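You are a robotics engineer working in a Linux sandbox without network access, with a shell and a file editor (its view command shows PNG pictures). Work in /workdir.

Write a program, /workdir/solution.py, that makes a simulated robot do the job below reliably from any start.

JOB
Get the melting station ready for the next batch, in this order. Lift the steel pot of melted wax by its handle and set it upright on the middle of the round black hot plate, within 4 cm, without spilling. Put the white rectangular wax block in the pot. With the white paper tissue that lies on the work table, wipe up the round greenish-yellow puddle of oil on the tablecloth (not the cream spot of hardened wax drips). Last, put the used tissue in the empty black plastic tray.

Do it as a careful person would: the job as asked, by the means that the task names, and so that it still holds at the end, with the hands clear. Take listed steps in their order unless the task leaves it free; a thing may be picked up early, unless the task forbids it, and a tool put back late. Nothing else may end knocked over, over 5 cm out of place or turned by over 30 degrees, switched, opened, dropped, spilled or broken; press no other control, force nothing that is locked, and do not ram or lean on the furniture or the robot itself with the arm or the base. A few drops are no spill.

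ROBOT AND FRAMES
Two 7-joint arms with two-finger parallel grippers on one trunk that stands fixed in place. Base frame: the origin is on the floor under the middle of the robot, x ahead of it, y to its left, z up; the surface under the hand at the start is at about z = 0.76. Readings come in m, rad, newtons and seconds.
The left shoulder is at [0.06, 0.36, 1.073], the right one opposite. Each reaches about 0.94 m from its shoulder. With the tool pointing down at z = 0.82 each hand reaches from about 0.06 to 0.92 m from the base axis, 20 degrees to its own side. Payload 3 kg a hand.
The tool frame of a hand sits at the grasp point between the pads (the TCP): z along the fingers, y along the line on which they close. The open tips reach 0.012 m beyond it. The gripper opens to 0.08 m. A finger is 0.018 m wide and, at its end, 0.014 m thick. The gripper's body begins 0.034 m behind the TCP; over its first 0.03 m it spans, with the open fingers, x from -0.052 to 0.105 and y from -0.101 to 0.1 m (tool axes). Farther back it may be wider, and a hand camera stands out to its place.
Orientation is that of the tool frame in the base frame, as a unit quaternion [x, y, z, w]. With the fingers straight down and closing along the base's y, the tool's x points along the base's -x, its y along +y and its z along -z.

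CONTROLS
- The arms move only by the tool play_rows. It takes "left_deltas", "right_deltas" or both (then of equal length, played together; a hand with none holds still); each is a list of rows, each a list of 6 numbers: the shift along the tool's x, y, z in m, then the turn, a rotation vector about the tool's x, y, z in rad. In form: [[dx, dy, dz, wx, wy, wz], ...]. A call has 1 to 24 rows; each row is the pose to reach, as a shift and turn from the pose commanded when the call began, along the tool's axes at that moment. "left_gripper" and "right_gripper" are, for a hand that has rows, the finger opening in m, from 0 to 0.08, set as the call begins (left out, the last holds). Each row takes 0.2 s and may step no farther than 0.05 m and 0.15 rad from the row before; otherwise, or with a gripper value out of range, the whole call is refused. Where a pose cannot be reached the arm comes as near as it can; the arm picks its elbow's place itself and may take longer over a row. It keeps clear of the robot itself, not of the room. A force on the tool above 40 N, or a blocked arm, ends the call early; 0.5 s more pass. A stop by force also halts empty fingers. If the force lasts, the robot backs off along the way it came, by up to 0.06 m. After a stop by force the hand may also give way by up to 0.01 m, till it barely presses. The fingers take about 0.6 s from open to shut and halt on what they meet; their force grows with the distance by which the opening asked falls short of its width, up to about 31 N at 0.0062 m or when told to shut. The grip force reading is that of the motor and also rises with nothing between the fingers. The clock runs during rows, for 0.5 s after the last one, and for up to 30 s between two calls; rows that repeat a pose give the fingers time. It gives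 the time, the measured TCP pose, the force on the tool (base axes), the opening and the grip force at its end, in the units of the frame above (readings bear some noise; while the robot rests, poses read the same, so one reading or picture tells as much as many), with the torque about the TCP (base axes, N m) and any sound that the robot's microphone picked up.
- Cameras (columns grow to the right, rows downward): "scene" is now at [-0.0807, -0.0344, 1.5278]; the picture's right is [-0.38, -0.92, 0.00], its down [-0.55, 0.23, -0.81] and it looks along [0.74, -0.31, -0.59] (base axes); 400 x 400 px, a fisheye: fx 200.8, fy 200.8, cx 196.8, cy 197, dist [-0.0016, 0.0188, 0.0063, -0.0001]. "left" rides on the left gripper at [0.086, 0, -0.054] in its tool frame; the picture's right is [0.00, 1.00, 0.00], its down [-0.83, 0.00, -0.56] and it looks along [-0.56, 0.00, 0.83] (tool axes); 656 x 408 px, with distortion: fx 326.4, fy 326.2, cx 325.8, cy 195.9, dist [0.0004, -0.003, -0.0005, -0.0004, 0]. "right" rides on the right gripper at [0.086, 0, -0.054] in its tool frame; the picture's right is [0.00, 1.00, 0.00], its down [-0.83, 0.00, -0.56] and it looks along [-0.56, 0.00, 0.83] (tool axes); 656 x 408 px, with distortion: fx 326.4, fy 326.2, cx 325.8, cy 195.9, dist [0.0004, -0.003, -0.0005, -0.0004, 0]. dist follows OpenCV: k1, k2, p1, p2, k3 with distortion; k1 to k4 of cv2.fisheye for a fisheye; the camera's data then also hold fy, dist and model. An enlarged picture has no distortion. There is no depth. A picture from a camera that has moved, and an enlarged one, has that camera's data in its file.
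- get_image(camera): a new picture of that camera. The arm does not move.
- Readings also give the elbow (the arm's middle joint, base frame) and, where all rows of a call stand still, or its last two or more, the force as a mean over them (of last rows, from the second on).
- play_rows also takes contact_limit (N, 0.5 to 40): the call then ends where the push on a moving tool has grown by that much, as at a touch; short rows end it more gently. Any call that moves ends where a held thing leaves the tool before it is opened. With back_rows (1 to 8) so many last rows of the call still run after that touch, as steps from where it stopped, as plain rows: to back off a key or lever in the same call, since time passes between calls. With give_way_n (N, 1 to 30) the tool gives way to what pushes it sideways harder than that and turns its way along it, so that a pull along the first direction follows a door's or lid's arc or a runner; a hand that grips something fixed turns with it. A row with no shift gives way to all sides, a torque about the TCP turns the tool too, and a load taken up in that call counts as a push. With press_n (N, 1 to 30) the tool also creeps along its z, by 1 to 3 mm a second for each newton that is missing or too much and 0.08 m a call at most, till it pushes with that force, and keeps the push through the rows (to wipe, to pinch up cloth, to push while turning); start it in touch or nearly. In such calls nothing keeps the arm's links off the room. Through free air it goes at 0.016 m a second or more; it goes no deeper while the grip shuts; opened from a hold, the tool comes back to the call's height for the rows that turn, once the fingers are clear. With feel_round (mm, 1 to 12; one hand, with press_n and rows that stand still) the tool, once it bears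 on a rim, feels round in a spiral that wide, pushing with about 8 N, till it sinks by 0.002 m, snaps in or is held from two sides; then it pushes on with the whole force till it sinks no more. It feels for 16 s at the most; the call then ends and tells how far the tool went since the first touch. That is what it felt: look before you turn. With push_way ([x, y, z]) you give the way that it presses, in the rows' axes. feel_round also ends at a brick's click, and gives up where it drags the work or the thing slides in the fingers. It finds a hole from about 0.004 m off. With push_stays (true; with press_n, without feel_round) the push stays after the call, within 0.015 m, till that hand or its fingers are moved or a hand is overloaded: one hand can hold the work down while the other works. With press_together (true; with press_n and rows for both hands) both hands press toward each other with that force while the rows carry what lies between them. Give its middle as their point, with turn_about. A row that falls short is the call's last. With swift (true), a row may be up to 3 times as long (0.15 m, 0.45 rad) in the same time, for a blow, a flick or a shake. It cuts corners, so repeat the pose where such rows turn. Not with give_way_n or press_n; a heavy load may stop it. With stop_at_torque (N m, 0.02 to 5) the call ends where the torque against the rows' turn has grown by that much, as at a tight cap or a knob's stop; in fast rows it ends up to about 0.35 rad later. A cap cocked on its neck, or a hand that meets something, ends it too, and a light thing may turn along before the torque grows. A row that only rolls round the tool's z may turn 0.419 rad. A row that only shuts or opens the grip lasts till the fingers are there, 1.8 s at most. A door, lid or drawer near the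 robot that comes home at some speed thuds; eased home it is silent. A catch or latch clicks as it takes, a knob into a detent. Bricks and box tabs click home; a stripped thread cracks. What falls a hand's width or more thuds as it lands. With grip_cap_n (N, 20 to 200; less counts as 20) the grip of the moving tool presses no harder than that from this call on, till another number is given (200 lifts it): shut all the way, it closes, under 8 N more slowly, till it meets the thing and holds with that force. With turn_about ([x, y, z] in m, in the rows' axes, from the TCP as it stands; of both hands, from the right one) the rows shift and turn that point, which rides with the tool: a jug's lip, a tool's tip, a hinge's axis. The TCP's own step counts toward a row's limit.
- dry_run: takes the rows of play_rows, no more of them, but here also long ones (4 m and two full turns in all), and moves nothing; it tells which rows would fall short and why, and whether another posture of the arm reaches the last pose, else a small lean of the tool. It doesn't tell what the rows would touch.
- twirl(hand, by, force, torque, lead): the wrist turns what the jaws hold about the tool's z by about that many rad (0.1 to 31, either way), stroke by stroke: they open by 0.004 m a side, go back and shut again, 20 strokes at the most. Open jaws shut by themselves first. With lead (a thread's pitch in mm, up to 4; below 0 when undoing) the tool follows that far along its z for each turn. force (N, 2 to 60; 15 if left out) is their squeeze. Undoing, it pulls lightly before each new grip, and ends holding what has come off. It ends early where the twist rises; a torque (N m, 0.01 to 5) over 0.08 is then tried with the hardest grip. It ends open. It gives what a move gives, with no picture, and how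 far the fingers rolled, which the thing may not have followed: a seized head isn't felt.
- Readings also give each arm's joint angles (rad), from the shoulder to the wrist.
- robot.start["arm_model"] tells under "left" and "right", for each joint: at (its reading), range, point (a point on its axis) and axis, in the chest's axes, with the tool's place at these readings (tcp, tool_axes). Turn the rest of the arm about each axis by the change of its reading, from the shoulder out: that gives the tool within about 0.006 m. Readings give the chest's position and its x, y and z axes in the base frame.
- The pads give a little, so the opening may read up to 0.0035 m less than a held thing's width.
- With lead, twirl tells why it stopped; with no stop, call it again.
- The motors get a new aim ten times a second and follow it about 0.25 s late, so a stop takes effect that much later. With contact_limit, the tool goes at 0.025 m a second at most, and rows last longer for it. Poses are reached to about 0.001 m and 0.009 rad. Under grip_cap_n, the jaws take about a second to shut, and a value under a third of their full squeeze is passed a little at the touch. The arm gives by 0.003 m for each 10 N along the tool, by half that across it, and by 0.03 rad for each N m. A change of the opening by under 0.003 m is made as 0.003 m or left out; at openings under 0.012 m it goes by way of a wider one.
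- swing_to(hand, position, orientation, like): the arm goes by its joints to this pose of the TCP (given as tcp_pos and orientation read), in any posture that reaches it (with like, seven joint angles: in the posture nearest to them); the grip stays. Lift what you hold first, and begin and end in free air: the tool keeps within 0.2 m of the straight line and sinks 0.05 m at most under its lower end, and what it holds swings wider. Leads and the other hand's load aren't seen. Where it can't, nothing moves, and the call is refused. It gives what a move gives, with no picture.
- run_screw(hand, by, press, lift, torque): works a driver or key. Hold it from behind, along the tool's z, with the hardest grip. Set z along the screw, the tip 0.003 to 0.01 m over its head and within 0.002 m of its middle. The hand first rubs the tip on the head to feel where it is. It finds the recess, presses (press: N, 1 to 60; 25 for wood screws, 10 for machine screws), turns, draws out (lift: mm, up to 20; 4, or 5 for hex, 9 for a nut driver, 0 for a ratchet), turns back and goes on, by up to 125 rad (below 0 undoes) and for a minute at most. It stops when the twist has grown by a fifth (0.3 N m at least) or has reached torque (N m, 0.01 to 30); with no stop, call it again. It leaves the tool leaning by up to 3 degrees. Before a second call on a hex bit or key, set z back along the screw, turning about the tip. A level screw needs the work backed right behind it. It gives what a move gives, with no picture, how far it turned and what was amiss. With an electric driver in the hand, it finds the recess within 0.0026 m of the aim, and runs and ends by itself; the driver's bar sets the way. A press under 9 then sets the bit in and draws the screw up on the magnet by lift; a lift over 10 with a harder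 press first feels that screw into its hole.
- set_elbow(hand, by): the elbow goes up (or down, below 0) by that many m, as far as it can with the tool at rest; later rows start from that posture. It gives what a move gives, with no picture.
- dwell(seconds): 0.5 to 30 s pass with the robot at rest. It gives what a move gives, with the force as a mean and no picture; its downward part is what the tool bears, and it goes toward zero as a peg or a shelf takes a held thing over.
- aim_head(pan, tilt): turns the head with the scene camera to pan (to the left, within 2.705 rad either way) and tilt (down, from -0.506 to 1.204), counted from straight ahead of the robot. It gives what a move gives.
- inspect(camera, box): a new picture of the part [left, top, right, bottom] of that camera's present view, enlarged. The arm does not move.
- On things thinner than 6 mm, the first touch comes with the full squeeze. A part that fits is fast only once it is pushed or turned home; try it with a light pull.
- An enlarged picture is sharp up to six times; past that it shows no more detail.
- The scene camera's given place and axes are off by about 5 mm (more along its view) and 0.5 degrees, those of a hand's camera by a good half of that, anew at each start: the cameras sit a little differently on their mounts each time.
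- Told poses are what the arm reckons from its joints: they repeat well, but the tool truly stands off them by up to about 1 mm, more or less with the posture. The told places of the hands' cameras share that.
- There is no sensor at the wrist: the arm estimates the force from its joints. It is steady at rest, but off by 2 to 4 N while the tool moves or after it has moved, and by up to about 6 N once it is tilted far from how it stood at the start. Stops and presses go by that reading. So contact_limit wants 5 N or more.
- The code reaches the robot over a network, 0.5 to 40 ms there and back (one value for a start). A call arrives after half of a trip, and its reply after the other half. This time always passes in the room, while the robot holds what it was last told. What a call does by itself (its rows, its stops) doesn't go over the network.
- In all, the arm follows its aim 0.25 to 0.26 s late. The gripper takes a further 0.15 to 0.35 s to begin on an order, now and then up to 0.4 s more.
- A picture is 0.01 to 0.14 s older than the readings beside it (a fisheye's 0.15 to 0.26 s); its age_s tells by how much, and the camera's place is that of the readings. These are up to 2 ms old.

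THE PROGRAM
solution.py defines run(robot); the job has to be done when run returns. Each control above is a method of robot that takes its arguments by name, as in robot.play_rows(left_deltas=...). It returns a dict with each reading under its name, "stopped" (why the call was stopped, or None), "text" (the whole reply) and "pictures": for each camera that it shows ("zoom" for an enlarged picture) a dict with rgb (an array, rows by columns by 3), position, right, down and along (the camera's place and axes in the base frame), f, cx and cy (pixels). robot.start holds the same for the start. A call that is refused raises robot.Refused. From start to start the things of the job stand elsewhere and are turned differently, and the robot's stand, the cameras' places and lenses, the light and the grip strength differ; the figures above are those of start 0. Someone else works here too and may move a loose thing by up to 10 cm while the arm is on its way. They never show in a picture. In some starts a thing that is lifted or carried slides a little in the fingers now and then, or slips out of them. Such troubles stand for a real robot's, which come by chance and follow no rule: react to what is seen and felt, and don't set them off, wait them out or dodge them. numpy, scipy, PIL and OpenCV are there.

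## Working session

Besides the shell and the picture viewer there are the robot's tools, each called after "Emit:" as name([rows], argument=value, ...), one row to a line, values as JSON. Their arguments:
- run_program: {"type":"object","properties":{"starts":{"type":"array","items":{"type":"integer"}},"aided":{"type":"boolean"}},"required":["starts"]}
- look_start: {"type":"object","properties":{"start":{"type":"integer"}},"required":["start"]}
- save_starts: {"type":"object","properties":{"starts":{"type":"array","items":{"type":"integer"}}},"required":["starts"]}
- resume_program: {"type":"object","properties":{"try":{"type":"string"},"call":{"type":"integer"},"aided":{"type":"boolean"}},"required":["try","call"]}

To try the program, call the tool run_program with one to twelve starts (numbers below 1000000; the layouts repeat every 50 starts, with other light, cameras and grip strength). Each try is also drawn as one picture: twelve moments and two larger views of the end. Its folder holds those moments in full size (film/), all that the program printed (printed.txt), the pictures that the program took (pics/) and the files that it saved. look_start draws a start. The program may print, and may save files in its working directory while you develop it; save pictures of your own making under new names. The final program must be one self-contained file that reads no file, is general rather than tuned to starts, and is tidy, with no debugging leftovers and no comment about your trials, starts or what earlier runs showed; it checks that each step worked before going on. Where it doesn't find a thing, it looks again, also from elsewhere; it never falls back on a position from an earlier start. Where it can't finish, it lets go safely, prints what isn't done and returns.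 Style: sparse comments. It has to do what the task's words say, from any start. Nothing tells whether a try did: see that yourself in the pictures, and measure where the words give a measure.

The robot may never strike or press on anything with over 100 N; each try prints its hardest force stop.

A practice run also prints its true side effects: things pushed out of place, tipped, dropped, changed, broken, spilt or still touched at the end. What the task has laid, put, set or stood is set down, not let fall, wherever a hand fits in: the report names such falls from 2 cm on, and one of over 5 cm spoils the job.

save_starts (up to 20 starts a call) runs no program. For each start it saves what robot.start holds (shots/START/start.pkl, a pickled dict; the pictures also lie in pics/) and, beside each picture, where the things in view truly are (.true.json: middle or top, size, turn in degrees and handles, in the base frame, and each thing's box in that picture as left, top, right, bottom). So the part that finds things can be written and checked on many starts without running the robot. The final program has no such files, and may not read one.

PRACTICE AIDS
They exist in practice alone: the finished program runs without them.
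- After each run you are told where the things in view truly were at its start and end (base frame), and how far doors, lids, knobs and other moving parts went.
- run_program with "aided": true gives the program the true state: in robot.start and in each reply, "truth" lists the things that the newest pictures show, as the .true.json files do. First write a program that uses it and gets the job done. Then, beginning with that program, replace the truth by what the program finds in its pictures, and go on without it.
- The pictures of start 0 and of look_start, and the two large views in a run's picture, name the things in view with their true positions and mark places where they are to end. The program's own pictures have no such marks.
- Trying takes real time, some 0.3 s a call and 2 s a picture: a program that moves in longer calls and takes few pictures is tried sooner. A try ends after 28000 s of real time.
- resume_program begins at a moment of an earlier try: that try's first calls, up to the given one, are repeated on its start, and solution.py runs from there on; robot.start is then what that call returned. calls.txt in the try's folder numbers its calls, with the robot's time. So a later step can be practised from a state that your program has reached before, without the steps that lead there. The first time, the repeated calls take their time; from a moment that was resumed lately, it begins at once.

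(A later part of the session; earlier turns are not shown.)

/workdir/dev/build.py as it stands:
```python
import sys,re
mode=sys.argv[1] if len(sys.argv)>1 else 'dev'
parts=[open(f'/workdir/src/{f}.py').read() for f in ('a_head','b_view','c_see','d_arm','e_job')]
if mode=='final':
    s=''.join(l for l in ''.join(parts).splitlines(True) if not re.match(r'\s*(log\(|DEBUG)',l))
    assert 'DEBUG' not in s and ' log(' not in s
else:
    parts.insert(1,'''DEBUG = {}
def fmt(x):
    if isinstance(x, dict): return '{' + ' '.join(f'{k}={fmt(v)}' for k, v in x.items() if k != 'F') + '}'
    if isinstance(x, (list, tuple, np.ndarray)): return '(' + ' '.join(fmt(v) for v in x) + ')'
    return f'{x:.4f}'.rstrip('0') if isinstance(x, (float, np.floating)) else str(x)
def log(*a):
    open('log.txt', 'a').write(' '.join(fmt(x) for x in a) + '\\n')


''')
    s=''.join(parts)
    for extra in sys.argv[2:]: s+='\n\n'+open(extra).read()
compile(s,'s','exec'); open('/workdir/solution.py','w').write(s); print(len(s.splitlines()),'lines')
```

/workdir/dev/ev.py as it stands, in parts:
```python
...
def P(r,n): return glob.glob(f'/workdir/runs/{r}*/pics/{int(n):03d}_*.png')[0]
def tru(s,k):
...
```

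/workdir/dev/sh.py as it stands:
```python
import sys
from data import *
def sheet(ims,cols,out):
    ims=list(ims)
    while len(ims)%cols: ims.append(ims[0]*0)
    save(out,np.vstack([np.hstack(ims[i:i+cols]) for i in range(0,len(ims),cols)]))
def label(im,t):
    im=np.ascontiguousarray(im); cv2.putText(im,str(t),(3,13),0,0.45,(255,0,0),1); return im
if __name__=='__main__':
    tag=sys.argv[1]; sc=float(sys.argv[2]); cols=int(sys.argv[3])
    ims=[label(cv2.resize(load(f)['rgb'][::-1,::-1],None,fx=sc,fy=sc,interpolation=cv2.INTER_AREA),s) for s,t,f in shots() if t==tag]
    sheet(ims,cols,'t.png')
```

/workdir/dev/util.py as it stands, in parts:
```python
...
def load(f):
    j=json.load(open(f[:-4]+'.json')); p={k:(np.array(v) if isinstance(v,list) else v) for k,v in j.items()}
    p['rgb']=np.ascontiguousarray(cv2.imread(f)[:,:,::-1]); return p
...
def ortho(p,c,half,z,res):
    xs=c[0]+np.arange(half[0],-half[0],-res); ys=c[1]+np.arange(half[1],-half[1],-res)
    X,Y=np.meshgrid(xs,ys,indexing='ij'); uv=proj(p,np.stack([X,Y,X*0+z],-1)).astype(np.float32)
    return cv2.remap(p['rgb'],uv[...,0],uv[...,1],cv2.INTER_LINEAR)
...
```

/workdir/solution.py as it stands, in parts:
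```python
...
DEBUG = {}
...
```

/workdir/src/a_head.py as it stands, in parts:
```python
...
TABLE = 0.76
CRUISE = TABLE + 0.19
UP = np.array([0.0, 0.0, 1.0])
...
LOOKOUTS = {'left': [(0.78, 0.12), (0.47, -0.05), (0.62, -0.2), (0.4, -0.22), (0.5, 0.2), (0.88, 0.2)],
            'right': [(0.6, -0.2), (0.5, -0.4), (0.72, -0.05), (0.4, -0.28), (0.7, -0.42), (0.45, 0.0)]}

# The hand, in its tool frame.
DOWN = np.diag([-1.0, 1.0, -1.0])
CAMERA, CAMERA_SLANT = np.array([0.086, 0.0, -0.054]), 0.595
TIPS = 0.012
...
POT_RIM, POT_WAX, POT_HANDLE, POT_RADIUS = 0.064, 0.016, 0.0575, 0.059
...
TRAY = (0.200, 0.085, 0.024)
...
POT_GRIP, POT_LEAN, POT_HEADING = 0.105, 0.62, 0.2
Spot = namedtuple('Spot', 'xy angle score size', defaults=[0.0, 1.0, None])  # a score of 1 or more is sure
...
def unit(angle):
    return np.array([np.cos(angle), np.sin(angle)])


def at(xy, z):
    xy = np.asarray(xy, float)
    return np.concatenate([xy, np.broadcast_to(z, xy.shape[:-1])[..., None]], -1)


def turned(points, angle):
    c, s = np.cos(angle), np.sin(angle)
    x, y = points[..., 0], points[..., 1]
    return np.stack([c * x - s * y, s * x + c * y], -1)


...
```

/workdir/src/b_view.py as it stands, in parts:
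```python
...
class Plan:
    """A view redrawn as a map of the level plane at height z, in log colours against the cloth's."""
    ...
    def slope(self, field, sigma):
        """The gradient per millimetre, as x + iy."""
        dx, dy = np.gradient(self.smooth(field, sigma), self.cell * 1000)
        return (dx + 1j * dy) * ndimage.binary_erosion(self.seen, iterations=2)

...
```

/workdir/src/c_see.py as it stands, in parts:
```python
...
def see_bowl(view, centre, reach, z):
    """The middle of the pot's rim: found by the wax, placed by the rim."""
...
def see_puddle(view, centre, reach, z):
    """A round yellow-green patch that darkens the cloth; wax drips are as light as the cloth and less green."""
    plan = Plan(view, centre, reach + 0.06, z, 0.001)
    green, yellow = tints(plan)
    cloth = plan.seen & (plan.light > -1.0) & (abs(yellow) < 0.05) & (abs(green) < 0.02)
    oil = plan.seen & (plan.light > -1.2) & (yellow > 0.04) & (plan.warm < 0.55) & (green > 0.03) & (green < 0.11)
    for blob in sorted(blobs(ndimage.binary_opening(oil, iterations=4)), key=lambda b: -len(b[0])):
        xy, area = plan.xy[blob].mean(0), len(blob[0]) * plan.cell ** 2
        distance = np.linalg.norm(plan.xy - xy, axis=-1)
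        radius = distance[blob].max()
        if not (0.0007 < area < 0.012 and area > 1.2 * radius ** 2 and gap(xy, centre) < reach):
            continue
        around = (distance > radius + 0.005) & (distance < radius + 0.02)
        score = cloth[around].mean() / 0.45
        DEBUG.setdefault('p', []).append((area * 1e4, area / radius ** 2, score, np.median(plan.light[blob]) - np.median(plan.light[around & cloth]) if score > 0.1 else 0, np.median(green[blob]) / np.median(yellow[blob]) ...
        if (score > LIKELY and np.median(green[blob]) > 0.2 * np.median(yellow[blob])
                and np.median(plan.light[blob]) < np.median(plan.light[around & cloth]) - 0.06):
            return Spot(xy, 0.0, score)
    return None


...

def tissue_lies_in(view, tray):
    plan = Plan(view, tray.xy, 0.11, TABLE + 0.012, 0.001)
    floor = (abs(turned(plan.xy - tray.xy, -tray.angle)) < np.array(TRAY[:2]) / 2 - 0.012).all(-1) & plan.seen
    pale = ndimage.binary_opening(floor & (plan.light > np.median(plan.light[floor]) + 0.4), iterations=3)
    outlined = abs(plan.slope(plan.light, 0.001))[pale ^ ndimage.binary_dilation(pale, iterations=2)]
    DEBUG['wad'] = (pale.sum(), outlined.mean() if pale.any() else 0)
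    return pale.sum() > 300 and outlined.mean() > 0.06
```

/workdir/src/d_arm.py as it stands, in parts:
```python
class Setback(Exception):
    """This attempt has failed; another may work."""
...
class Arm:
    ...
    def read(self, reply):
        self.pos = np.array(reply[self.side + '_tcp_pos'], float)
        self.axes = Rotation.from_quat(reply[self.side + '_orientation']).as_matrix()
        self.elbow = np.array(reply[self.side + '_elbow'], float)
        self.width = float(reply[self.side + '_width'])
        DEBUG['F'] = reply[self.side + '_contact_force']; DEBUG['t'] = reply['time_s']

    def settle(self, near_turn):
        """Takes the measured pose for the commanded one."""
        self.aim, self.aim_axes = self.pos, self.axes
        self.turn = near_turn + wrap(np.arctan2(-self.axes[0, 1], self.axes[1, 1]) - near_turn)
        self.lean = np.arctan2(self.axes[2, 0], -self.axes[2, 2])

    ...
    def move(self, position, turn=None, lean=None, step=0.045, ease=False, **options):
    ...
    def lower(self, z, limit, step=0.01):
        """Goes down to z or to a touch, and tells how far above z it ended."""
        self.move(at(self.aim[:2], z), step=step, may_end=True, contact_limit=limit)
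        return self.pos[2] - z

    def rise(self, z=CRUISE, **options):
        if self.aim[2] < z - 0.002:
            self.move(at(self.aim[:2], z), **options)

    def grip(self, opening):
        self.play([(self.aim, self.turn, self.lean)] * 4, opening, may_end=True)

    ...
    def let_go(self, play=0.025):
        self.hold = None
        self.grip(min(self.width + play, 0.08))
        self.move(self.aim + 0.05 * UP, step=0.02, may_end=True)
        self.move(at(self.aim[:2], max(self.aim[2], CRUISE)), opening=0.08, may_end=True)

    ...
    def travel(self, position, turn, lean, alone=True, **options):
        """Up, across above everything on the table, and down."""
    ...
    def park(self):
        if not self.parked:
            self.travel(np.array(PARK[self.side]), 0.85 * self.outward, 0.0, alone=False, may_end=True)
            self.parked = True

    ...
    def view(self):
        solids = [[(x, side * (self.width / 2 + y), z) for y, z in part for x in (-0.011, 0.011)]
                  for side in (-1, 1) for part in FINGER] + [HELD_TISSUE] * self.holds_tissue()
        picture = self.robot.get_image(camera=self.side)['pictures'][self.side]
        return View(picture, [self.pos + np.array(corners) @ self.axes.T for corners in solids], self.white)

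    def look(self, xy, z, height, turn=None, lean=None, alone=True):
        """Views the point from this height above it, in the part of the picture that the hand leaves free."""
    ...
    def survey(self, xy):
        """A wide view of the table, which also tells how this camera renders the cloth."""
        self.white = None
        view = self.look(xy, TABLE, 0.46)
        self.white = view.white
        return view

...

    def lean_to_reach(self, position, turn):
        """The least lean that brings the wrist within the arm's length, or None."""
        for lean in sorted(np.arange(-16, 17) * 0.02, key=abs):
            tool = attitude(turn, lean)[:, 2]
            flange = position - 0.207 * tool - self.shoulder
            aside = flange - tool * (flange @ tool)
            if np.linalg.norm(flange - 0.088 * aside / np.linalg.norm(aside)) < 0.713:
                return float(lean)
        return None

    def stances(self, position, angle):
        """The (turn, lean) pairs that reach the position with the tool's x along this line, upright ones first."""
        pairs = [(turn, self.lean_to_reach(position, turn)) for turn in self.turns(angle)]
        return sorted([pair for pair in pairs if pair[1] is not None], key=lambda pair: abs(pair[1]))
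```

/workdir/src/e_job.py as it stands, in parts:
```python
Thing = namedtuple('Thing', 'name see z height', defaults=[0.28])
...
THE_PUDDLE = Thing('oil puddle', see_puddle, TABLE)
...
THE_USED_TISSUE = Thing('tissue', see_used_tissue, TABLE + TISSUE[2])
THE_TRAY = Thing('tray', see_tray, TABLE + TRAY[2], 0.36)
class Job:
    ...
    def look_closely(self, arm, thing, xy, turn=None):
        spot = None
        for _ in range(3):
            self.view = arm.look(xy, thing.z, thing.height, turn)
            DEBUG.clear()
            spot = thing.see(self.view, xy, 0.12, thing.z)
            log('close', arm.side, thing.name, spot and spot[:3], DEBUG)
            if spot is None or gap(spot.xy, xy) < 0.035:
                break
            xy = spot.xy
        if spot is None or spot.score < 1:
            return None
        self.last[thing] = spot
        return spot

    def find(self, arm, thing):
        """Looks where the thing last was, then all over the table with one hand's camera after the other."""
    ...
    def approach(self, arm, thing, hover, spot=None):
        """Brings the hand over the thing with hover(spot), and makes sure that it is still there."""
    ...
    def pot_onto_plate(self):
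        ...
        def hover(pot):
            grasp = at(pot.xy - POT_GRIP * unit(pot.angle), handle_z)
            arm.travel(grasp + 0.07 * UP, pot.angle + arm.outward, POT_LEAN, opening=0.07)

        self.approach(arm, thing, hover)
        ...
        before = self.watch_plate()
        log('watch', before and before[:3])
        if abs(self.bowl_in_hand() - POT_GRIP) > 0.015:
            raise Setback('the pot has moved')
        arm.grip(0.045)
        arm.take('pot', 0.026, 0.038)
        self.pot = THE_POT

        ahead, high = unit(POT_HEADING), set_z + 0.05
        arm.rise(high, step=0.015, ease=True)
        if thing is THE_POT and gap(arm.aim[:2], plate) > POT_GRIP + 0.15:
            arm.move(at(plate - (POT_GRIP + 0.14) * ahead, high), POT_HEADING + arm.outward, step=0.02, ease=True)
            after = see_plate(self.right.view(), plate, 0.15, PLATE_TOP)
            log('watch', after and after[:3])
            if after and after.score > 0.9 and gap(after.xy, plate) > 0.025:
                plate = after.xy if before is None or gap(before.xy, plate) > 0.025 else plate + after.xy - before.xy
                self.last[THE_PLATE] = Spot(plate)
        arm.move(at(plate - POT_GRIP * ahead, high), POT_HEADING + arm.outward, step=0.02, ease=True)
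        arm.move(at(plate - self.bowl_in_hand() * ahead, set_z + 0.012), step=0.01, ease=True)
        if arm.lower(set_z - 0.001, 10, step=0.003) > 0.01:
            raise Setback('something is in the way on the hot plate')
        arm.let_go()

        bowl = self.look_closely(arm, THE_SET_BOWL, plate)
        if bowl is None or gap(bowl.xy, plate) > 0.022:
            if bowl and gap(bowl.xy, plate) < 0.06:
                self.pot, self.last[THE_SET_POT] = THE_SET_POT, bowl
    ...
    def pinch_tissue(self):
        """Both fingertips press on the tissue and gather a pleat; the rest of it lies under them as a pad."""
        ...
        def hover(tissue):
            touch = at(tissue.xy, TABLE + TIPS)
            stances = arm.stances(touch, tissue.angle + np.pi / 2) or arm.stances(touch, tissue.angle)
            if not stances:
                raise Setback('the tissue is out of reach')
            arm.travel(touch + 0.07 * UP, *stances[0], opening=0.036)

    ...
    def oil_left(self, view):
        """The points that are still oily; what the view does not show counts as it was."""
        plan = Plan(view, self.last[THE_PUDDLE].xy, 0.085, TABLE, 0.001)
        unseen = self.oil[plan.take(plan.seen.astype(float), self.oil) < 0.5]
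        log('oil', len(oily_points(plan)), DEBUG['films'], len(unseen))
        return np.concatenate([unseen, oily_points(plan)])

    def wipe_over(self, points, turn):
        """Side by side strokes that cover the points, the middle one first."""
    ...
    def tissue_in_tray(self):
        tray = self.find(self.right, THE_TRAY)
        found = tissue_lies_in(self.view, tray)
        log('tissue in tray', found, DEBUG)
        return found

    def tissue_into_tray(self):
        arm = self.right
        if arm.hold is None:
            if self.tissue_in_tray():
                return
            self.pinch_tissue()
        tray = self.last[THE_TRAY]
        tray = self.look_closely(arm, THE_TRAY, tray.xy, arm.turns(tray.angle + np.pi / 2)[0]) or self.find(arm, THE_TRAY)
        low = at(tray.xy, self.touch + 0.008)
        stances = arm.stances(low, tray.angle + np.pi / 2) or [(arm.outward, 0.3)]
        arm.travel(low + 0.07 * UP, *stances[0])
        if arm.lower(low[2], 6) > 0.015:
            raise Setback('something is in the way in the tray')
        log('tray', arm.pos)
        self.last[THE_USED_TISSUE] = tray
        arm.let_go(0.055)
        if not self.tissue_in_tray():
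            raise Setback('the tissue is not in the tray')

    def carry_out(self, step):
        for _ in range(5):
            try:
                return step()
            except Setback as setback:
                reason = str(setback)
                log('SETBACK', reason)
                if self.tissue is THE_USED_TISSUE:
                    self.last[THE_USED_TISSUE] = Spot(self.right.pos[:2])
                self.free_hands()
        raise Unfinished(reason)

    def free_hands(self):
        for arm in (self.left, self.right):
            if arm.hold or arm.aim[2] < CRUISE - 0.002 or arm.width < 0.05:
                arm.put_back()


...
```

View /workdir/dev/t.png

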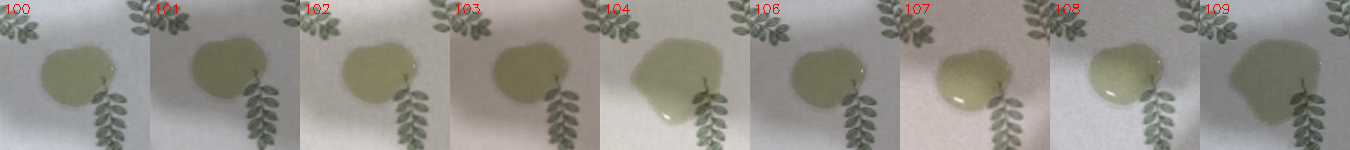

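```bash
cd /workdir; sed -i 's/(yellow > 0.04) & (plan.warm < 0.55) & (green > 0.03)/(yellow > 0.015) \& (plan.warm < 0.55) \& (green > 0.028)/' src/c_see.py; grep -n "yellow > 0.015" src/c_see.py; cat > dev/x3.py <<'E'
def run(robot):
    job = Job(robot)
    arm = job.left
    arm.settle(arm.outward)
    job.right.parked = True
    orig = robot.play_rows
    def say(r, tag):
        log(tag, r['left_tcp_pos'], r['left_joint angles'], r['left_elbow'], [l[:230] for l in r['text'].splitlines() if 'reach' in l or 'short' in l])
    def pr(**k):
        r = orig(**k); say(r, 'p'); return r
    robot.play_rows = pr
    say(robot.start, 'start')
    z = TABLE + POT_HANDLE
    log(arm.lower(z, 8))
    arm.move(at(arm.aim[:2], z + 0.07))
    say(robot.set_elbow(hand='left', by=-0.04), 'elbow')
    log(arm.lower(z, 8))
    arm.move(at(arm.aim[:2], z + 0.07))
E
python dev/build.py dev dev/x3.py
```

```text
148:    oil = plan.seen & (plan.light > -1.2) & (yellow > 0.015) & (plan.warm < 0.55) & (green > 0.028) & (green < 0.11)
882 lines
```

Emit:
resume_program(try="019_start105", call=29)

```text
start 105: the program ran to its end; ended at 55 s after 5 calls; force stops 0; side effects: melting pot was dropped, not set down; melting pot was let fall 7 cm into its place; picture: runs/020_start105/film.png
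truly, at the start (base frame, m): melting pot middle [0.53, 0.14, 0.792], turned -90.0 degrees; hot plate top [0.83, 0.26, 0.832], turned -90.0 degrees; wax block middle [0.374, -0.042, 0.769], turned -76.0 degrees; paper tissue middle [0.681, -0.063, 0.767], its own corners [[0.685, -0.014, 0.766], [0.681, -0.014, 0.766], [0.681, -0.014, 0.767], [0.685, -0.014, 0.767]], 29% lying open; black plastic tray middle [0.429, -0.385, 0.772], turned -108.0 degrees; fringed coaster middle [0.718, -0.284, 0.762], turned -90.0 degrees; power strip switch middle [0.619, 0.413, 0.79], turned to 12.0 degrees (shut -12.0, open 12.0); wicked tealight tin middle [0.767, -0.131, 0.77], turned 4.0 degrees; hot plate plug middle [0.7, 0.413, 0.79], turned -90.0 degrees; hot plate cord middle [0.638, 0.357, 0.749]; power strip middle [0.663, 0.413, 0.774], turned -90.0 degrees; empty tealight tin middle [0.775, 0.456, 0.868], turned -93.0 degrees; glass votive candle middle [0.839, -0.28, 0.786], turned -84.0 degrees; empty tealight tin middle [0.763, 0.452, 0.847], turned -74.0 degrees; glass votive candle middle [0.831, -0.332, 0.786], turned -48.0 degrees; empty tealight tin middle [0.801, 0.445, 0.872], turned -80.0 degrees
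truly, at the end (base frame, m): melting pot middle [0.521, 0.139, 0.792], turned -100.0 degrees; hot plate top [0.83, 0.26, 0.832], turned -90.0 degrees; wax block middle [0.374, -0.042, 0.769], turned -76.0 degrees; paper tissue middle [0.681, -0.063, 0.767], its own corners [[0.685, -0.014, 0.766], [0.681, -0.014, 0.766], [0.681, -0.014, 0.767], [0.685, -0.014, 0.767]], 29% lying open; black plastic tray middle [0.429, -0.385, 0.772], turned -108.0 degrees; hot plate cord middle [0.638, 0.357, 0.749]; plastic beaker middle [0.768, 0.095, 0.816], turned -132.0 degrees; power strip switch middle [0.619, 0.413, 0.79], turned to 12.0 degrees (shut -12.0, open 12.0); wood slice coaster middle [0.764, 0.099, 0.765], turned -50.0 degrees; heat dial middle [0.786, 0.2, 0.782], turned to 0.0 degrees (shut 0.0, open 180.0); power strip middle [0.663, 0.413, 0.774], turned -90.0 degrees; hot plate plug middle [0.7, 0.413, 0.79], turned -90.0 degrees; wicked tealight tin middle [0.775, -0.017, 0.77], turned 126.0 degrees; hot plate middle [0.83, 0.26, 0.796], turned -90.0 degrees; wicked tealight tin middle [0.794, -0.053, 0.77], turned -57.0 degrees; wicked tealight tin middle [0.814, -0.018, 0.77], turned 172.0 degrees
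truly, parts that move: power strip switch turns from -12 (shut) to 12 (open) degrees: 12 at the start, 12 to 12 on the way, 12 at the end; heat dial turns from 0 (shut) to 180 (open) degrees: 0 at the start, 0 to 0 on the way, 0 at the end
```

```bash
cd /workdir; cat $(ls -d runs/* | tail -1)/log.txt
```

```text
start (0.4635 0.1482 0.8869) (-1.316 -0.487 1.775 2.808 -0.538 -0.429 -2.126) (0.0968 0.1818 1.3453) ()
p (0.4636 0.1468 0.8261) (-1.833 -0.506 2.44 2.779 0.017 -0.574 -2.578) (0.165 0.1732 1.3189) (left hand out of reach, approached as far as the arm can: row 7 (row 7: joint 6 at its end (1 is at the shoulder); short by 0.008 m and 0.0 rad))
0.0086
p (0.464 0.1474 0.8962) (-1.414 -0.248 2.047 2.841 0.211 -0.368 -2.834) (0.115 0.2361 1.37) ()
elbow (0.464 0.1477 0.896) (-1.269 -0.578 1.649 2.758 -0.867 -0.463 -1.817) (0.086 0.1659 1.3339) ()
p (0.4641 0.147 0.827) (-1.77 -0.532 2.351 2.779 -0.086 -0.572 -2.478) (0.1591 0.165 1.3159) ()
0.0095
p (0.464 0.1473 0.8954) (-1.36 -0.284 1.95 2.845 0.045 -0.365 -2.69) (0.1101 0.229 1.368) ()
```

```bash
cd /workdir/dev; cat > kin.py <<'E'
from ev import *
import pickle
from scipy.optimize import least_squares
st=pickle.load(open('/workdir/shots/0/start.pkl','rb'))
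def attitude(turn, lean): return Rotation.from_euler('ZY', [turn, lean]).as_matrix() @ DOWN
class K:
    def __init__(s,side):
        m=st['arm_model'][side]; s.m={k:np.array(v,float) for k,v in m.items()}; s.c=np.array(st['chest position'])
    def fk(s,q):
        m=s.m; R=np.eye(3); t=np.zeros(3); pts=[]
        for i in range(7):
            a=m['axis'][i]/np.linalg.norm(m['axis'][i]); Ri=Rotation.from_rotvec(a*(q[i]-m['at'][i])).as_matrix(); p=m['point'][i]
            pts.append(R@p+t+s.c); t=t+R@(p-Ri@p); R=R@Ri
        return R@m['tcp']+t+s.c,R@m['tool_axes'].T,np.array(pts)
    def ik(s,p,A,q0,fix=None):
        def f(q):
            x,R,_=s.fk(q); e=[*(x-p),*(0.3*Rotation.from_matrix(R@A.T).as_rotvec())]
            return e+([0.1*(q[fix[0]]-fix[1])] if fix else [])
        r=least_squares(f,q0,max_nfev=60); return r.x,np.linalg.norm(r.fun)
if __name__=='__main__':
    k=K('left'); q=np.array([-1.77,-0.532,2.351,2.779,-0.086,-0.572,-2.478]); x,R,pts=k.fk(q); print(x,pts[3])
    p=np.array([0.464,0.147,0.8175]); A=attitude(-np.pi-0.17,0.62)
    for sg in (1,-1):
        qq=q.copy()
        for q5 in np.arange(0,2.9,0.3)*sg:
            qq,e=k.ik(p,A,qq,(4,q5)); print(round(q5,1),qq.round(2),k.fk(qq)[2][3].round(2),round(e,4))
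E
python kin.py
```

```text
[0.46397493 0.14787513 0.8267957 ] [0.1590511  0.16535625 1.31593463]
0.0 [-1.84 -0.54  2.45  2.77  0.   -0.59 -2.54] [0.17 0.16 1.31] 0.0
0.3 [-2.15 -0.46  2.81  2.75  0.3  -0.61 -2.87] [0.2  0.2  1.32] 0.0
0.6 [-2.65 -0.46  3.36  2.71  0.6  -0.69 -3.25] [0.24 0.24 1.32] 0.0
0.9 [-3.48 -0.93  4.2   2.58  0.89 -1.11 -3.97] [0.35 0.38 1.23] 0.0016
1.2 [-3.41 -0.83  4.17  2.56  1.   -1.02 -3.96] [0.33 0.36 1.25] 0.0256
1.5 [-3.29 -0.69  4.09  2.53  1.13 -0.88 -3.96] [0.31 0.33 1.29] 0.0489
1.8 [-0.99 -1.18  1.94  2.55  2.09  0.57 -3.96] [-0.04  0.06  1.17] 0.0368
2.1 [-0.94 -1.3   1.94  2.57  2.2   0.66 -3.97] [-0.06  0.06  1.13] 0.0131
2.4 [-0.59 -2.07  2.04  2.68  2.4   1.23 -3.48] [-0.12  0.15  0.89] 0.0
2.7 [ 0.03 -2.57  2.57  2.74  2.7   1.59 -3.04] [-0.06  0.32  0.77] 0.0
-0.0 [-1.84 -0.54  2.45  2.77  0.   -0.59 -2.54] [0.17 0.16 1.31] 0.0
-0.3 [-1.65 -0.67  2.2   2.75 -0.3  -0.61 -2.2 ] [0.14 0.13 1.29] 0.0
-0.6 [-1.5  -0.87  2.    2.71 -0.6  -0.69 -1.82] [0.12 0.09 1.25] 0.0
-0.9 [-1.32 -1.53  1.75  2.58 -0.89 -1.11 -1.11] [0.06 0.03 1.07] 0.0016
-1.2 [-1.34 -1.42  1.74  2.56 -1.   -1.02 -1.11] [0.07 0.04 1.11] 0.0257
-1.5 [-1.36 -1.26  1.73  2.53 -1.13 -0.88 -1.11] [0.07 0.04 1.16] 0.0489
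-1.8 [-3.83 -0.51  4.21  2.55 -2.09  0.57 -1.11] [0.25 0.42 1.33] 0.0367
-2.1 [-3.94 -0.63  4.28  2.57 -2.2   0.66 -1.11] [0.26 0.46 1.31] 0.013
-2.4 [-3.04 -0.29  3.46  2.48 -2.4   0.31 -0.58] [0.22 0.32 1.35] 0.0
-2.7 [-2.13 -0.34  2.63  2.41 -2.7   0.16 -0.05] [0.19 0.23 1.35] 0.0
```

```bash
cd /workdir/dev; python - <<'E'
from kin import *
sh=np.array([0.06,0.36,1.073])
def q6(p,turn,lean):
    tool=attitude(turn,lean)[:,2]; f=p-0.207*tool-sh; ax=f@tool; r=np.linalg.norm(f-ax*tool)-0.088; D=np.hypot(ax,r)
    return np.arctan2(r,ax)-np.arccos(np.clip((D*D+0.0476)/(0.7856*D),-1,1))-0.2116,D
for h in (-0.35,-0.2,0,0.2,0.35):
    print('heading',h)
    for y in (0.04,0.09,0.14,0.2,0.25):
        row=[]
        for x in (0.43,0.48,0.53,0.58,0.63):
            p=at(np.array([x,y])-0.105*unit(h),0.8175)
            L=[l for l in np.arange(0.62,-0.3,-0.01) if q6(p,h-np.pi,l)[0]>-0.54 and q6(p,h-np.pi,l)[1]>0.23]
            row.append(f'{L[0]:.2f}({q6(p,h-np.pi,0.62)[0]:.2f})' if L else '--')
        print(' y',y,*row)
E
grep -h "close left pot " ../runs/019*/log.txt | grep -v hot | cut -c1-50
```

```text
heading -0.35
 y 0.04 0.56(-0.61) 0.57(-0.61) 0.59(-0.58) 0.62(-0.53) 0.62(-0.46)
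 y 0.09 0.31(-0.76) 0.50(-0.74) 0.53(-0.68) 0.57(-0.61) 0.62(-0.53)
 y 0.14 0.08(-0.93) 0.42(-0.86) 0.49(-0.77) 0.54(-0.68) 0.59(-0.59)
 y 0.2 -0.08(-1.13) 0.18(-0.98) 0.46(-0.84) 0.51(-0.72) 0.57(-0.62)
 y 0.25 -0.16(-1.20) 0.09(-1.00) 0.45(-0.85) 0.51(-0.72) 0.57(-0.61)
heading -0.2
 y 0.04 0.62(-0.43) 0.62(-0.45) 0.62(-0.45) 0.62(-0.42) 0.62(-0.38)
 y 0.09 0.45(-0.57) 0.58(-0.59) 0.60(-0.56) 0.62(-0.52) 0.62(-0.47)
 y 0.14 0.12(-0.74) 0.49(-0.73) 0.52(-0.68) 0.57(-0.62) 0.61(-0.54)
 y 0.2 -0.07(-0.98) 0.20(-0.90) 0.47(-0.81) 0.52(-0.71) 0.57(-0.62)
 y 0.25 -0.16(-1.18) 0.09(-1.02) 0.44(-0.88) 0.50(-0.76) 0.55(-0.65)
heading 0
 y 0.04 0.62(-0.17) 0.62(-0.22) 0.62(-0.23) 0.62(-0.23) 0.62(-0.20)
 y 0.09 0.62(-0.30) 0.62(-0.34) 0.62(-0.35) 0.62(-0.34) 0.62(-0.31)
 y 0.14 0.25(-0.45) 0.62(-0.48) 0.62(-0.48) 0.62(-0.45) 0.62(-0.41)
 y 0.2 -0.03(-0.67) 0.29(-0.67) 0.54(-0.64) 0.58(-0.58) 0.62(-0.52)
 y 0.25 -0.15(-0.90) 0.12(-0.84) 0.48(-0.76) 0.53(-0.68) 0.58(-0.59)
heading 0.2
 y 0.04 0.62(0.06) 0.62(0.02) 0.62(-0.00) 0.62(-0.01) 0.62(0.00)
 y 0.09 0.62(-0.05) 0.62(-0.10) 0.62(-0.12) 0.62(-0.12) 0.62(-0.10)
 y 0.14 0.62(-0.17) 0.62(-0.22) 0.62(-0.24) 0.62(-0.23) 0.62(-0.21)
 y 0.2 0.07(-0.36) 0.59(-0.40) 0.62(-0.40) 0.62(-0.38) 0.62(-0.33)
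 y 0.25 -0.10(-0.55) 0.22(-0.57) 0.62(-0.54) 0.62(-0.49) 0.62(-0.44)
heading 0.35
 y 0.04 0.62(0.23) 0.62(0.19) 0.62(0.17) 0.62(0.16) 0.62(0.17)
 y 0.09 0.62(0.12) 0.62(0.08) 0.62(0.06) 0.62(0.05) 0.62(0.06)
 y 0.14 0.62(0.01) 0.62(-0.04) 0.62(-0.06) 0.62(-0.06) 0.62(-0.04)
 y 0.2 0.25(-0.15) 0.62(-0.20) 0.62(-0.21) 0.62(-0.20) 0.62(-0.17)
 y 0.25 -0.04(-0.31) 0.40(-0.35) 0.62(-0.35) 0.62(-0.32) 0.62(-0.28)
close left pot ((0.5758 0.0918) 0.0003 1.9249) {wa
close left pot ((0.6276 0.0921) 0.0033 1.8758) {wa
close left pot ((0.5456 0.1679) -0.1625 1.3894) {w
close left pot ((0.5451 0.1686) -0.1662 1.2742) {w
close left pot ((0.5252 0.1393) -0.0005 1.6209) {w
close left pot ((0.528 0.089) -0.0042 1.6833) {wax
close left pot ((0.5765 0.14) 0.0033 1.5592) {wax=
close left pot ((0.5669 0.1293) -0.1775 1.3879) {w
close left pot ((0.5666 0.1304) -0.1692 1.8874) {w
close left pot ((0.5663 0.1295) -0.1767 2.0059) {w
close left pot ((0.5669 0.1296) -0.1752 1.9358) {w
close left pot ((0.528 0.1413) 0.0018 1.6882) {wax
close left pot ((0.5311 0.0444) 0.0003 1.7752) {wa
close left pot ((0.5255 0.0418) 0.0063 1.8022) {wa
close left pot ((0.5195 0.0381) -0.1415 2.0388) {w
close left pot ((0.5774 0.0904) 0.0003 2.2156) {wa
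```

```bash
cd /workdir/dev; python - <<'E'
from ev import *
ims=[]
for r,n in (('018_start71',202),('018_start62',183),('018_start74',193),('018_start74',216)):
    s=int(r[-2:]); c=tru(s,'tray')[0]
    ims.append(label(ortho(load(P(r,n)),c,(0.075,0.075),0.775,0.0005),f'{r} {n}'))
sheet(ims,4,'t.png')
E
grep -n "play_rows\|get_image" ../runs/018_start62/calls.txt | sed -n '148,175p' | cut -d: -f2 | tr '\n' ';'
```

```text
(no output)
```

View /workdir/dev/t.png

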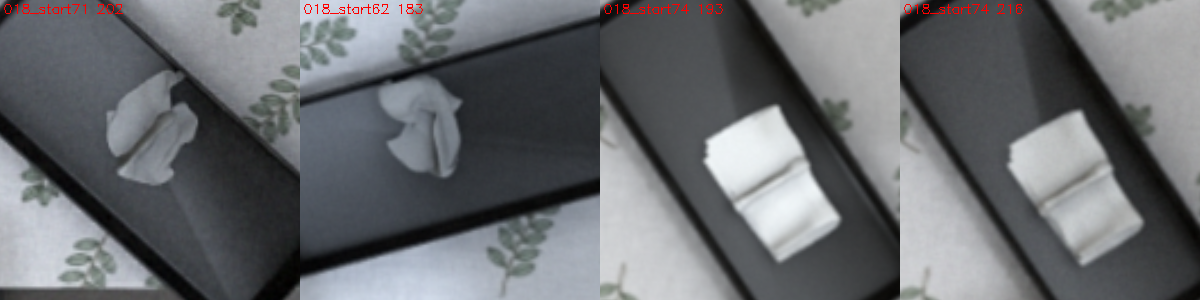

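```bash
cd /workdir; cat > dev/ed.py <<'E'
def sub(f,a,b):
    f='/workdir/src/'+f; s=open(f).read(); assert s.count(a)==1,(f,a,s.count(a)); open(f,'w').write(s.replace(a,b))
def swap(f,start,end,new):
    f='/workdir/src/'+f; s=open(f).read(); a=s.index(start); b=s.index(end,a+1) if end else len(s); open(f,'w').write(s[:a]+new+s[b:])
E
python - <<'E'
import sys; sys.path.insert(0,'dev')
from ed import *
swap('d_arm.py','    def lean_to_reach','    def stances','''    def reaches(self, position, turn, lean):
        """Whether the arm is long enough for this pose, and the wrist need not fold back too far."""
        tool = attitude(turn, lean)[:, 2]
        flange = position - FLANGE * tool - self.shoulder
        along, aside = flange @ tool, np.linalg.norm(np.cross(flange, tool)) - WRIST_OFFSET
        span = np.hypot(along, aside)
        if not 0.22 < span < UPPER_ARM + FOREARM - 0.006:
            return False
        at_wrist = np.arccos((span ** 2 + FOREARM ** 2 - UPPER_ARM ** 2) / (2 * span * FOREARM))
        return np.arctan2(aside, along) - at_wrist > -0.32

    def lean_to_reach(self, position, turn, wish=0.0):
        """The lean nearest to the wished one with which the arm gets there, or None."""
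        leans = wish + np.array(sorted(np.arange(-16, 17) * 0.02, key=abs))
        return next((float(lean) for lean in leans if self.reaches(position, turn, lean)), None)

''')
sub('a_head.py','''# The hand, in its tool frame.
''','''UPPER_ARM, FOREARM, WRIST_OFFSET, FLANGE = 0.3266, 0.3928, 0.088, 0.207

# The hand, in its tool frame.
''')
sub('e_job.py','''        DEBUG.clear()
        bowl = see_bowl(arm.view(), arm.pos[:2] + POT_GRIP * ahead, 0.05, arm.pos[2] - POT_HANDLE + POT_RIM)
''','''        DEBUG.clear()
        rim = arm.pos[2] - POT_HANDLE + POT_RIM - (POT_GRIP * (POT_LEAN - arm.lean) if arm.hold else 0)
        bowl = see_bowl(arm.view(), arm.pos[:2] + POT_GRIP * ahead, 0.05, rim)
''')
sub('e_job.py','''            grasp = at(pot.xy - POT_GRIP * unit(pot.angle), handle_z)
            arm.travel(grasp + 0.07 * UP, pot.angle + arm.outward, POT_LEAN, opening=0.07)
''','''            grasp, turn = at(pot.xy - POT_GRIP * unit(pot.angle), handle_z), pot.angle + arm.outward
            lean = arm.lean_to_reach(grasp, turn, POT_LEAN) or POT_LEAN / 2
            log('pot lean', lean)
            arm.travel(grasp + 0.07 * UP, turn, min(lean, POT_LEAN), opening=0.07)
''')
sub('e_job.py','''        ahead, high = unit(POT_HEADING), set_z + 0.05
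''','''        sag = 0.15 * (POT_LEAN - arm.lean)
        ahead, high = unit(POT_HEADING), set_z + sag + 0.05
''')
sub('e_job.py','ahead, set_z + 0.012)','ahead, set_z + sag + 0.012)')
swap('e_job.py','    def tissue_into_tray','    def carry_out','''    def tissue_into_tray(self):
        arm = self.right
        if arm.hold is None:
            if self.tissue_in_tray():
                return
            self.pinch_tissue()

        def hover(tray):
            stances = arm.stances(at(tray.xy, TABLE + TIPS), tray.angle + np.pi / 2) or [(arm.outward, 0.3)]
            turn, lean = stances[0]
            arm.travel(at(tray.xy + 0.011 * unit(turn), CRUISE), turn, lean)  # the tissue trails behind the fingers

        tray = self.approach(arm, THE_TRAY, hover, self.last[THE_TRAY])
        arm.move(at(arm.aim[:2], TABLE + 0.07))
        if not tray_is_there(arm.view(), tray):
            tray = self.approach(arm, THE_TRAY, hover)
        if arm.lower(self.touch + 0.008, 6) > 0.015:
            raise Setback('something is in the way in the tray')
        log('tray', arm.pos)
        self.last[THE_USED_TISSUE] = tray
        arm.let_go(0.055)
        if not self.tissue_in_tray():
            raise Setback('the tissue is not in the tray')

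''')
swap('c_see.py','def tissue_lies_in',None,'''def tray_floor(view, tray):
    plan = Plan(view, tray.xy, 0.11, TABLE + 0.012, 0.001)
    return plan, (abs(turned(plan.xy - tray.xy, -tray.angle)) < np.array(TRAY[:2]) / 2 - 0.012).all(-1) & plan.seen


def tray_is_there(view, tray):
    plan, floor = tray_floor(view, tray)
    DEBUG['floor'] = (floor.sum(), np.percentile(plan.light[floor], [10, 50, 90]) if floor.any() else 0)
    log('tray there', DEBUG['floor'])
    return floor.any() and (plan.light[floor] < -0.8).mean() > 0.85


def tissue_lies_in(view, tray):
    plan, floor = tray_floor(view, tray)
    pale = ndimage.binary_opening(floor & (plan.light > np.median(plan.light[floor]) + 0.4), iterations=3)
    outlined = abs(plan.slope(plan.light, 0.001))[pale ^ ndimage.binary_dilation(pale, iterations=2)]
    DEBUG['wad'] = (pale.sum(), outlined.mean() if pale.any() else 0)
    return pale.sum() > 300 and outlined.mean() > 0.06


''')
sub('e_job.py',"arm.travel(touch + 0.07 * UP, *stances[0], opening=0.036)","arm.travel(touch + 0.07 * UP, *stances[0], opening=0.38 * tissue.size[0])")
E
cat > dev/x4.py <<'E'
import json
def run(robot):
    job = Job(robot)
    arm = job.right
    T = {}
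    orig = robot.get_image
    def gi(**k):
        r = orig(**k)
        for t in r['truth']:
            if t['name'] == 'paper tissue':
                T['t'] = t
                open('wads.txt', 'a').write(json.dumps([np.round(r['pictures'][k['camera']]['position'], 4).tolist(), arm.hold is not None, arm.width, t]) + '\n')
        return r
    robot.get_image = gi
    def see(view, centre, reach, z):
        c = np.array(T['t']['corners'])[:, :2]; m = c.mean(0)
        d = max((c[0] + c[1] - c[2] - c[3]) / 2, (c[1] + c[2] - c[3] - c[0]) / 2, key=np.linalg.norm)
        log('wad', T['t']['centre'], np.linalg.norm(d), T['t']['top_z'], T['t']['lies_open'])
        return Spot(np.array(T['t']['centre'][:2]), float(np.arctan2(d[1], d[0]) % np.pi), 2.0, (max(0.05, np.linalg.norm(d)),))
    wad = Thing('tissue', see, TABLE + 0.007)
    turn = 0.85 * arm.outward
    def drop(xy, z):
        arm.travel(at(xy, z), turn, 0.1)
        arm.hold = None; arm.grip(0.03); arm.rise(); arm.grip(0.08)
        arm.survey(np.array(LOOKOUTS['right'][0]))
        job.tissue = wad; job.last[wad] = Spot(np.array(xy))
        job.pinch_tissue()
    def main():
        p = job.find(arm, THE_PUDDLE).xy; job.oil = job.oil_left(job.view); job.find(arm, THE_TRAY)
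        job.pinch_tissue()
        drop(p + [0.09, 0.03], 0.87)
        for k in range(5):
            job.wipe_over(job.oil, turn)
            job.oil = job.oil_left(arm.look(p, TABLE, 0.34, turn))
            if k == 0: drop(p + [-0.06, 0.04], 1.0)
            if k == 1: drop(p + [0.01, 0.0], 0.83)
            if len(job.oil) < 15: break
        job.tissue_into_tray()
    try:
        main()
    except (Setback, Unfinished, robot.Refused) as trouble:
        print('Stopped', trouble); job.free_hands()
    job.left.park(); job.right.park()
    log('END', DEBUG['t'])
E
python dev/build.py dev dev/x4.py
```

```text
936 lines
```

Emit:
run_program(starts=[104,107,111], aided=true)

```text
start 104: the program ran to its end; ended at 249 s after 139 calls; force stops 0; side effects: none; picture: runs/021_start104/film.png
truly, at the start (base frame, m): melting pot middle [0.48, 0.09, 0.792], turned -90.0 degrees; hot plate top [0.78, 0.21, 0.832], turned -90.0 degrees; wax block middle [0.364, -0.042, 0.769], turned 51.0 degrees; paper tissue middle [0.631, -0.114, 0.767], its own corners [[0.635, -0.064, 0.766], [0.631, -0.064, 0.766], [0.631, -0.064, 0.767], [0.635, -0.065, 0.767]], 29% lying open; black plastic tray middle [0.462, -0.357, 0.772], turned -131.0 degrees; plastic beaker middle [0.718, 0.045, 0.816], turned -132.0 degrees; heat dial middle [0.736, 0.149, 0.782], turned to 0.0 degrees (shut 0.0, open 180.0); wood slice coaster middle [0.714, 0.049, 0.765], turned -50.0 degrees; hot plate middle [0.78, 0.21, 0.796], turned -90.0 degrees; power strip switch middle [0.569, 0.362, 0.79], turned to 12.0 degrees (shut -12.0, open 12.0); hot plate plug middle [0.65, 0.363, 0.79], turned -90.0 degrees; hot plate cord middle [0.588, 0.307, 0.749]; empty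 tealight tin middle [0.751, 0.395, 0.872], turned -80.0 degrees; power strip middle [0.613, 0.363, 0.774], turned -90.0 degrees; empty tealight tin middle [0.713, 0.402, 0.847], turned -74.0 degrees; empty tealight tin middle [0.725, 0.406, 0.868], turned -93.0 degrees
truly, at the end (base frame, m): melting pot middle [0.477, 0.094, 0.792], turned -93.0 degrees; hot plate top [0.78, 0.21, 0.832], turned -90.0 degrees; wax block middle [0.298, -0.013, 0.769], turned 70.0 degrees; paper tissue middle [0.456, -0.354, 0.766], its own corners [[0.472, -0.362, 0.764], [0.466, -0.359, 0.764], [0.46, -0.347, 0.764], [0.469, -0.353, 0.764]], 5% lying open; black plastic tray middle [0.462, -0.357, 0.772], turned -131.0 degrees; power strip switch middle [0.569, 0.362, 0.79], turned to 12.0 degrees (shut -12.0, open 12.0); empty tealight tin middle [0.725, 0.406, 0.868], turned -93.0 degrees; empty tealight tin middle [0.699, 0.478, 0.87], turned -107.0 degrees; empty tealight tin middle [0.713, 0.402, 0.847], turned -74.0 degrees; empty tealight tin middle [0.7, 0.446, 0.855], turned -90.0 degrees; hot plate plug middle [0.65, 0.363, 0.79], turned -90.0 degrees; empty tealight tin middle [0.703, 0.422, 0.84], turned -91.0 degrees; empty tealight tin middle [0.751, 0.395, 0.872], turned -80.0 degrees; power strip middle [0.613, 0.363, 0.774], turned -90.0 degrees; empty tealight tin middle [0.736, 0.452, 0.86], turned 172.0 degrees; empty tealight tin middle [0.779, 0.415, 0.878], turned -76.0 degrees
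truly, parts that move: heat dial turns from 0 (shut) to 180 (open) degrees: 0 at the start, 0 to 0 on the way, 0 at the end; power strip switch turns from -12 (shut) to 12 (open) degrees: 12 at the start, 12 to 12 on the way, 12 at the end

start 107: the program ran to its end; ended at 187 s after 111 calls; force stops 0; side effects: none; picture: runs/021_start107/film.png
truly, at the start (base frame, m): melting pot middle [0.48, 0.04, 0.792], turned -90.0 degrees; hot plate top [0.78, 0.16, 0.832], turned -90.0 degrees; wax block middle [0.526, -0.077, 0.769], turned 88.0 degrees; paper tissue middle [0.631, -0.163, 0.767], its own corners [[0.635, -0.114, 0.766], [0.631, -0.114, 0.766], [0.631, -0.114, 0.767], [0.635, -0.114, 0.767]], 29% lying open; black plastic tray middle [0.394, -0.326, 0.772], turned 7.0 degrees; power strip switch middle [0.569, 0.313, 0.79], turned to 12.0 degrees (shut -12.0, open 12.0); hot plate plug middle [0.65, 0.313, 0.79], turned -90.0 degrees; hot plate cord middle [0.588, 0.257, 0.749]; power strip middle [0.613, 0.313, 0.774], turned -90.0 degrees; empty tealight tin middle [0.725, 0.356, 0.868], turned -93.0 degrees; empty tealight tin middle [0.713, 0.352, 0.847], turned -74.0 degrees; empty tealight tin middle [0.751, 0.345, 0.872], turned -80.0 degrees; empty tealight tin middle [0.703, 0.372, 0.84], turned -91.0 degrees; empty tealight tin middle [0.7, 0.396, 0.855], turned -90.0 degrees; empty tealight tin middle [0.699, 0.428, 0.87], turned -107.0 degrees; heat dial middle [0.736, 0.1, 0.782], turned to 0.0 degrees (shut 0.0, open 180.0)
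truly, at the end (base frame, m): melting pot middle [0.48, 0.04, 0.792], turned -90.0 degrees; hot plate top [0.78, 0.16, 0.832], turned -90.0 degrees; wax block middle [0.525, -0.076, 0.769], turned 87.0 degrees; paper tissue middle [0.392, -0.311, 0.767], its own corners [[0.37, -0.304, 0.765], [0.395, -0.319, 0.764], [0.412, -0.306, 0.764], [0.369, -0.319, 0.765]], 4% lying open; black plastic tray middle [0.394, -0.326, 0.772], turned 7.0 degrees; empty tealight tin middle [0.699, 0.428, 0.87], turned -107.0 degrees; power strip switch middle [0.569, 0.313, 0.79], turned to 12.0 degrees (shut -12.0, open 12.0); empty tealight tin middle [0.725, 0.356, 0.868], turned -93.0 degrees; empty tealight tin middle [0.7, 0.396, 0.855], turned -90.0 degrees; empty tealight tin middle [0.713, 0.352, 0.847], turned -74.0 degrees; empty tealight tin middle [0.703, 0.372, 0.84], turned -91.0 degrees; empty tealight tin middle [0.751, 0.345, 0.872], turned -80.0 degrees; hot plate plug middle [0.65, 0.313, 0.79], turned -90.0 degrees; empty tealight tin middle [0.718, 0.433, 0.857], turned -103.0 degrees; empty tealight tin middle [0.736, 0.402, 0.86], turned 172.0 degrees; power strip middle [0.613, 0.313, 0.774], turned -90.0 degrees
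truly, parts that move: power strip switch turns from -12 (shut) to 12 (open) degrees: 12 at the start, 12 to 12 on the way, 12 at the end; heat dial turns from 0 (shut) to 180 (open) degrees: 0 at the start, 0 to 0 on the way, 0 at the end
Stopped the tissue is not in the tray

start 111: the program ran to its end; ended at 182 s after 106 calls; force stops 0; side effects: none; picture: runs/021_start111/film.png
truly, at the start (base frame, m): melting pot middle [0.48, 0.14, 0.792], turned -90.0 degrees; hot plate top [0.78, 0.26, 0.832], turned -90.0 degrees; wax block middle [0.322, -0.027, 0.769], turned 81.0 degrees; paper tissue middle [0.631, -0.064, 0.767], its own corners [[0.635, -0.014, 0.766], [0.631, -0.014, 0.766], [0.631, -0.014, 0.767], [0.635, -0.015, 0.767]], 29% lying open; black plastic tray middle [0.378, -0.308, 0.772], turned -171.0 degrees; fringed coaster middle [0.668, -0.284, 0.762], turned -90.0 degrees; wicked tealight tin middle [0.717, -0.131, 0.77], turned 4.0 degrees; glass votive candle middle [0.789, -0.28, 0.786], turned -84.0 degrees; wicked tealight tin middle [0.756, -0.131, 0.77], turned 17.0 degrees; wicked tealight tin middle [0.748, -0.093, 0.771], turned -157.0 degrees; wick holder stick middle [0.797, -0.156, 0.773], turned -164.0 degrees; glass votive candle middle [0.781, -0.332, 0.786], turned -48.0 degrees; plastic beaker middle [0.718, 0.095, 0.816], turned -132.0 degrees; white tealight middle [0.793, -0.118, 0.767], turned -63.0 degrees; wicked tealight tin middle [0.744, -0.053, 0.77], turned -57.0 degrees; wicked tealight tin middle [0.785, -0.08, 0.771], turned -70.0 degrees
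truly, at the end (base frame, m): melting pot middle [0.479, 0.139, 0.792], turned -87.0 degrees; hot plate top [0.78, 0.26, 0.832], turned -90.0 degrees; wax block middle [0.322, -0.027, 0.769], turned 81.0 degrees; paper tissue middle [0.376, -0.297, 0.766], its own corners [[0.374, -0.299, 0.764], [0.384, -0.301, 0.764], [0.388, -0.305, 0.766], [0.366, -0.302, 0.764]], 4% lying open; black plastic tray middle [0.378, -0.308, 0.772], turned -171.0 degrees; power strip switch middle [0.569, 0.412, 0.79], turned to 12.0 degrees (shut -12.0, open 12.0); empty tealight tin middle [0.725, 0.456, 0.868], turned -93.0 degrees; hot plate plug middle [0.65, 0.413, 0.79], turned -90.0 degrees; empty tealight tin middle [0.713, 0.452, 0.847], turned -74.0 degrees; empty tealight tin middle [0.751, 0.445, 0.872], turned -80.0 degrees; power strip middle [0.613, 0.413, 0.774], turned -90.0 degrees; empty tealight tin middle [0.703, 0.472, 0.84], turned -91.0 degrees; empty tealight tin middle [0.7, 0.496, 0.855], turned -90.0 degrees; empty tealight tin middle [0.699, 0.528, 0.87], turned -107.0 degrees; hot plate cord middle [0.588, 0.357, 0.749]; empty tealight tin middle [0.779, 0.465, 0.878], turned -76.0 degrees
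truly, parts that move: power strip switch turns from -12 (shut) to 12 (open) degrees: 12 at the start, 12 to 12 on the way, 12 at the end
```

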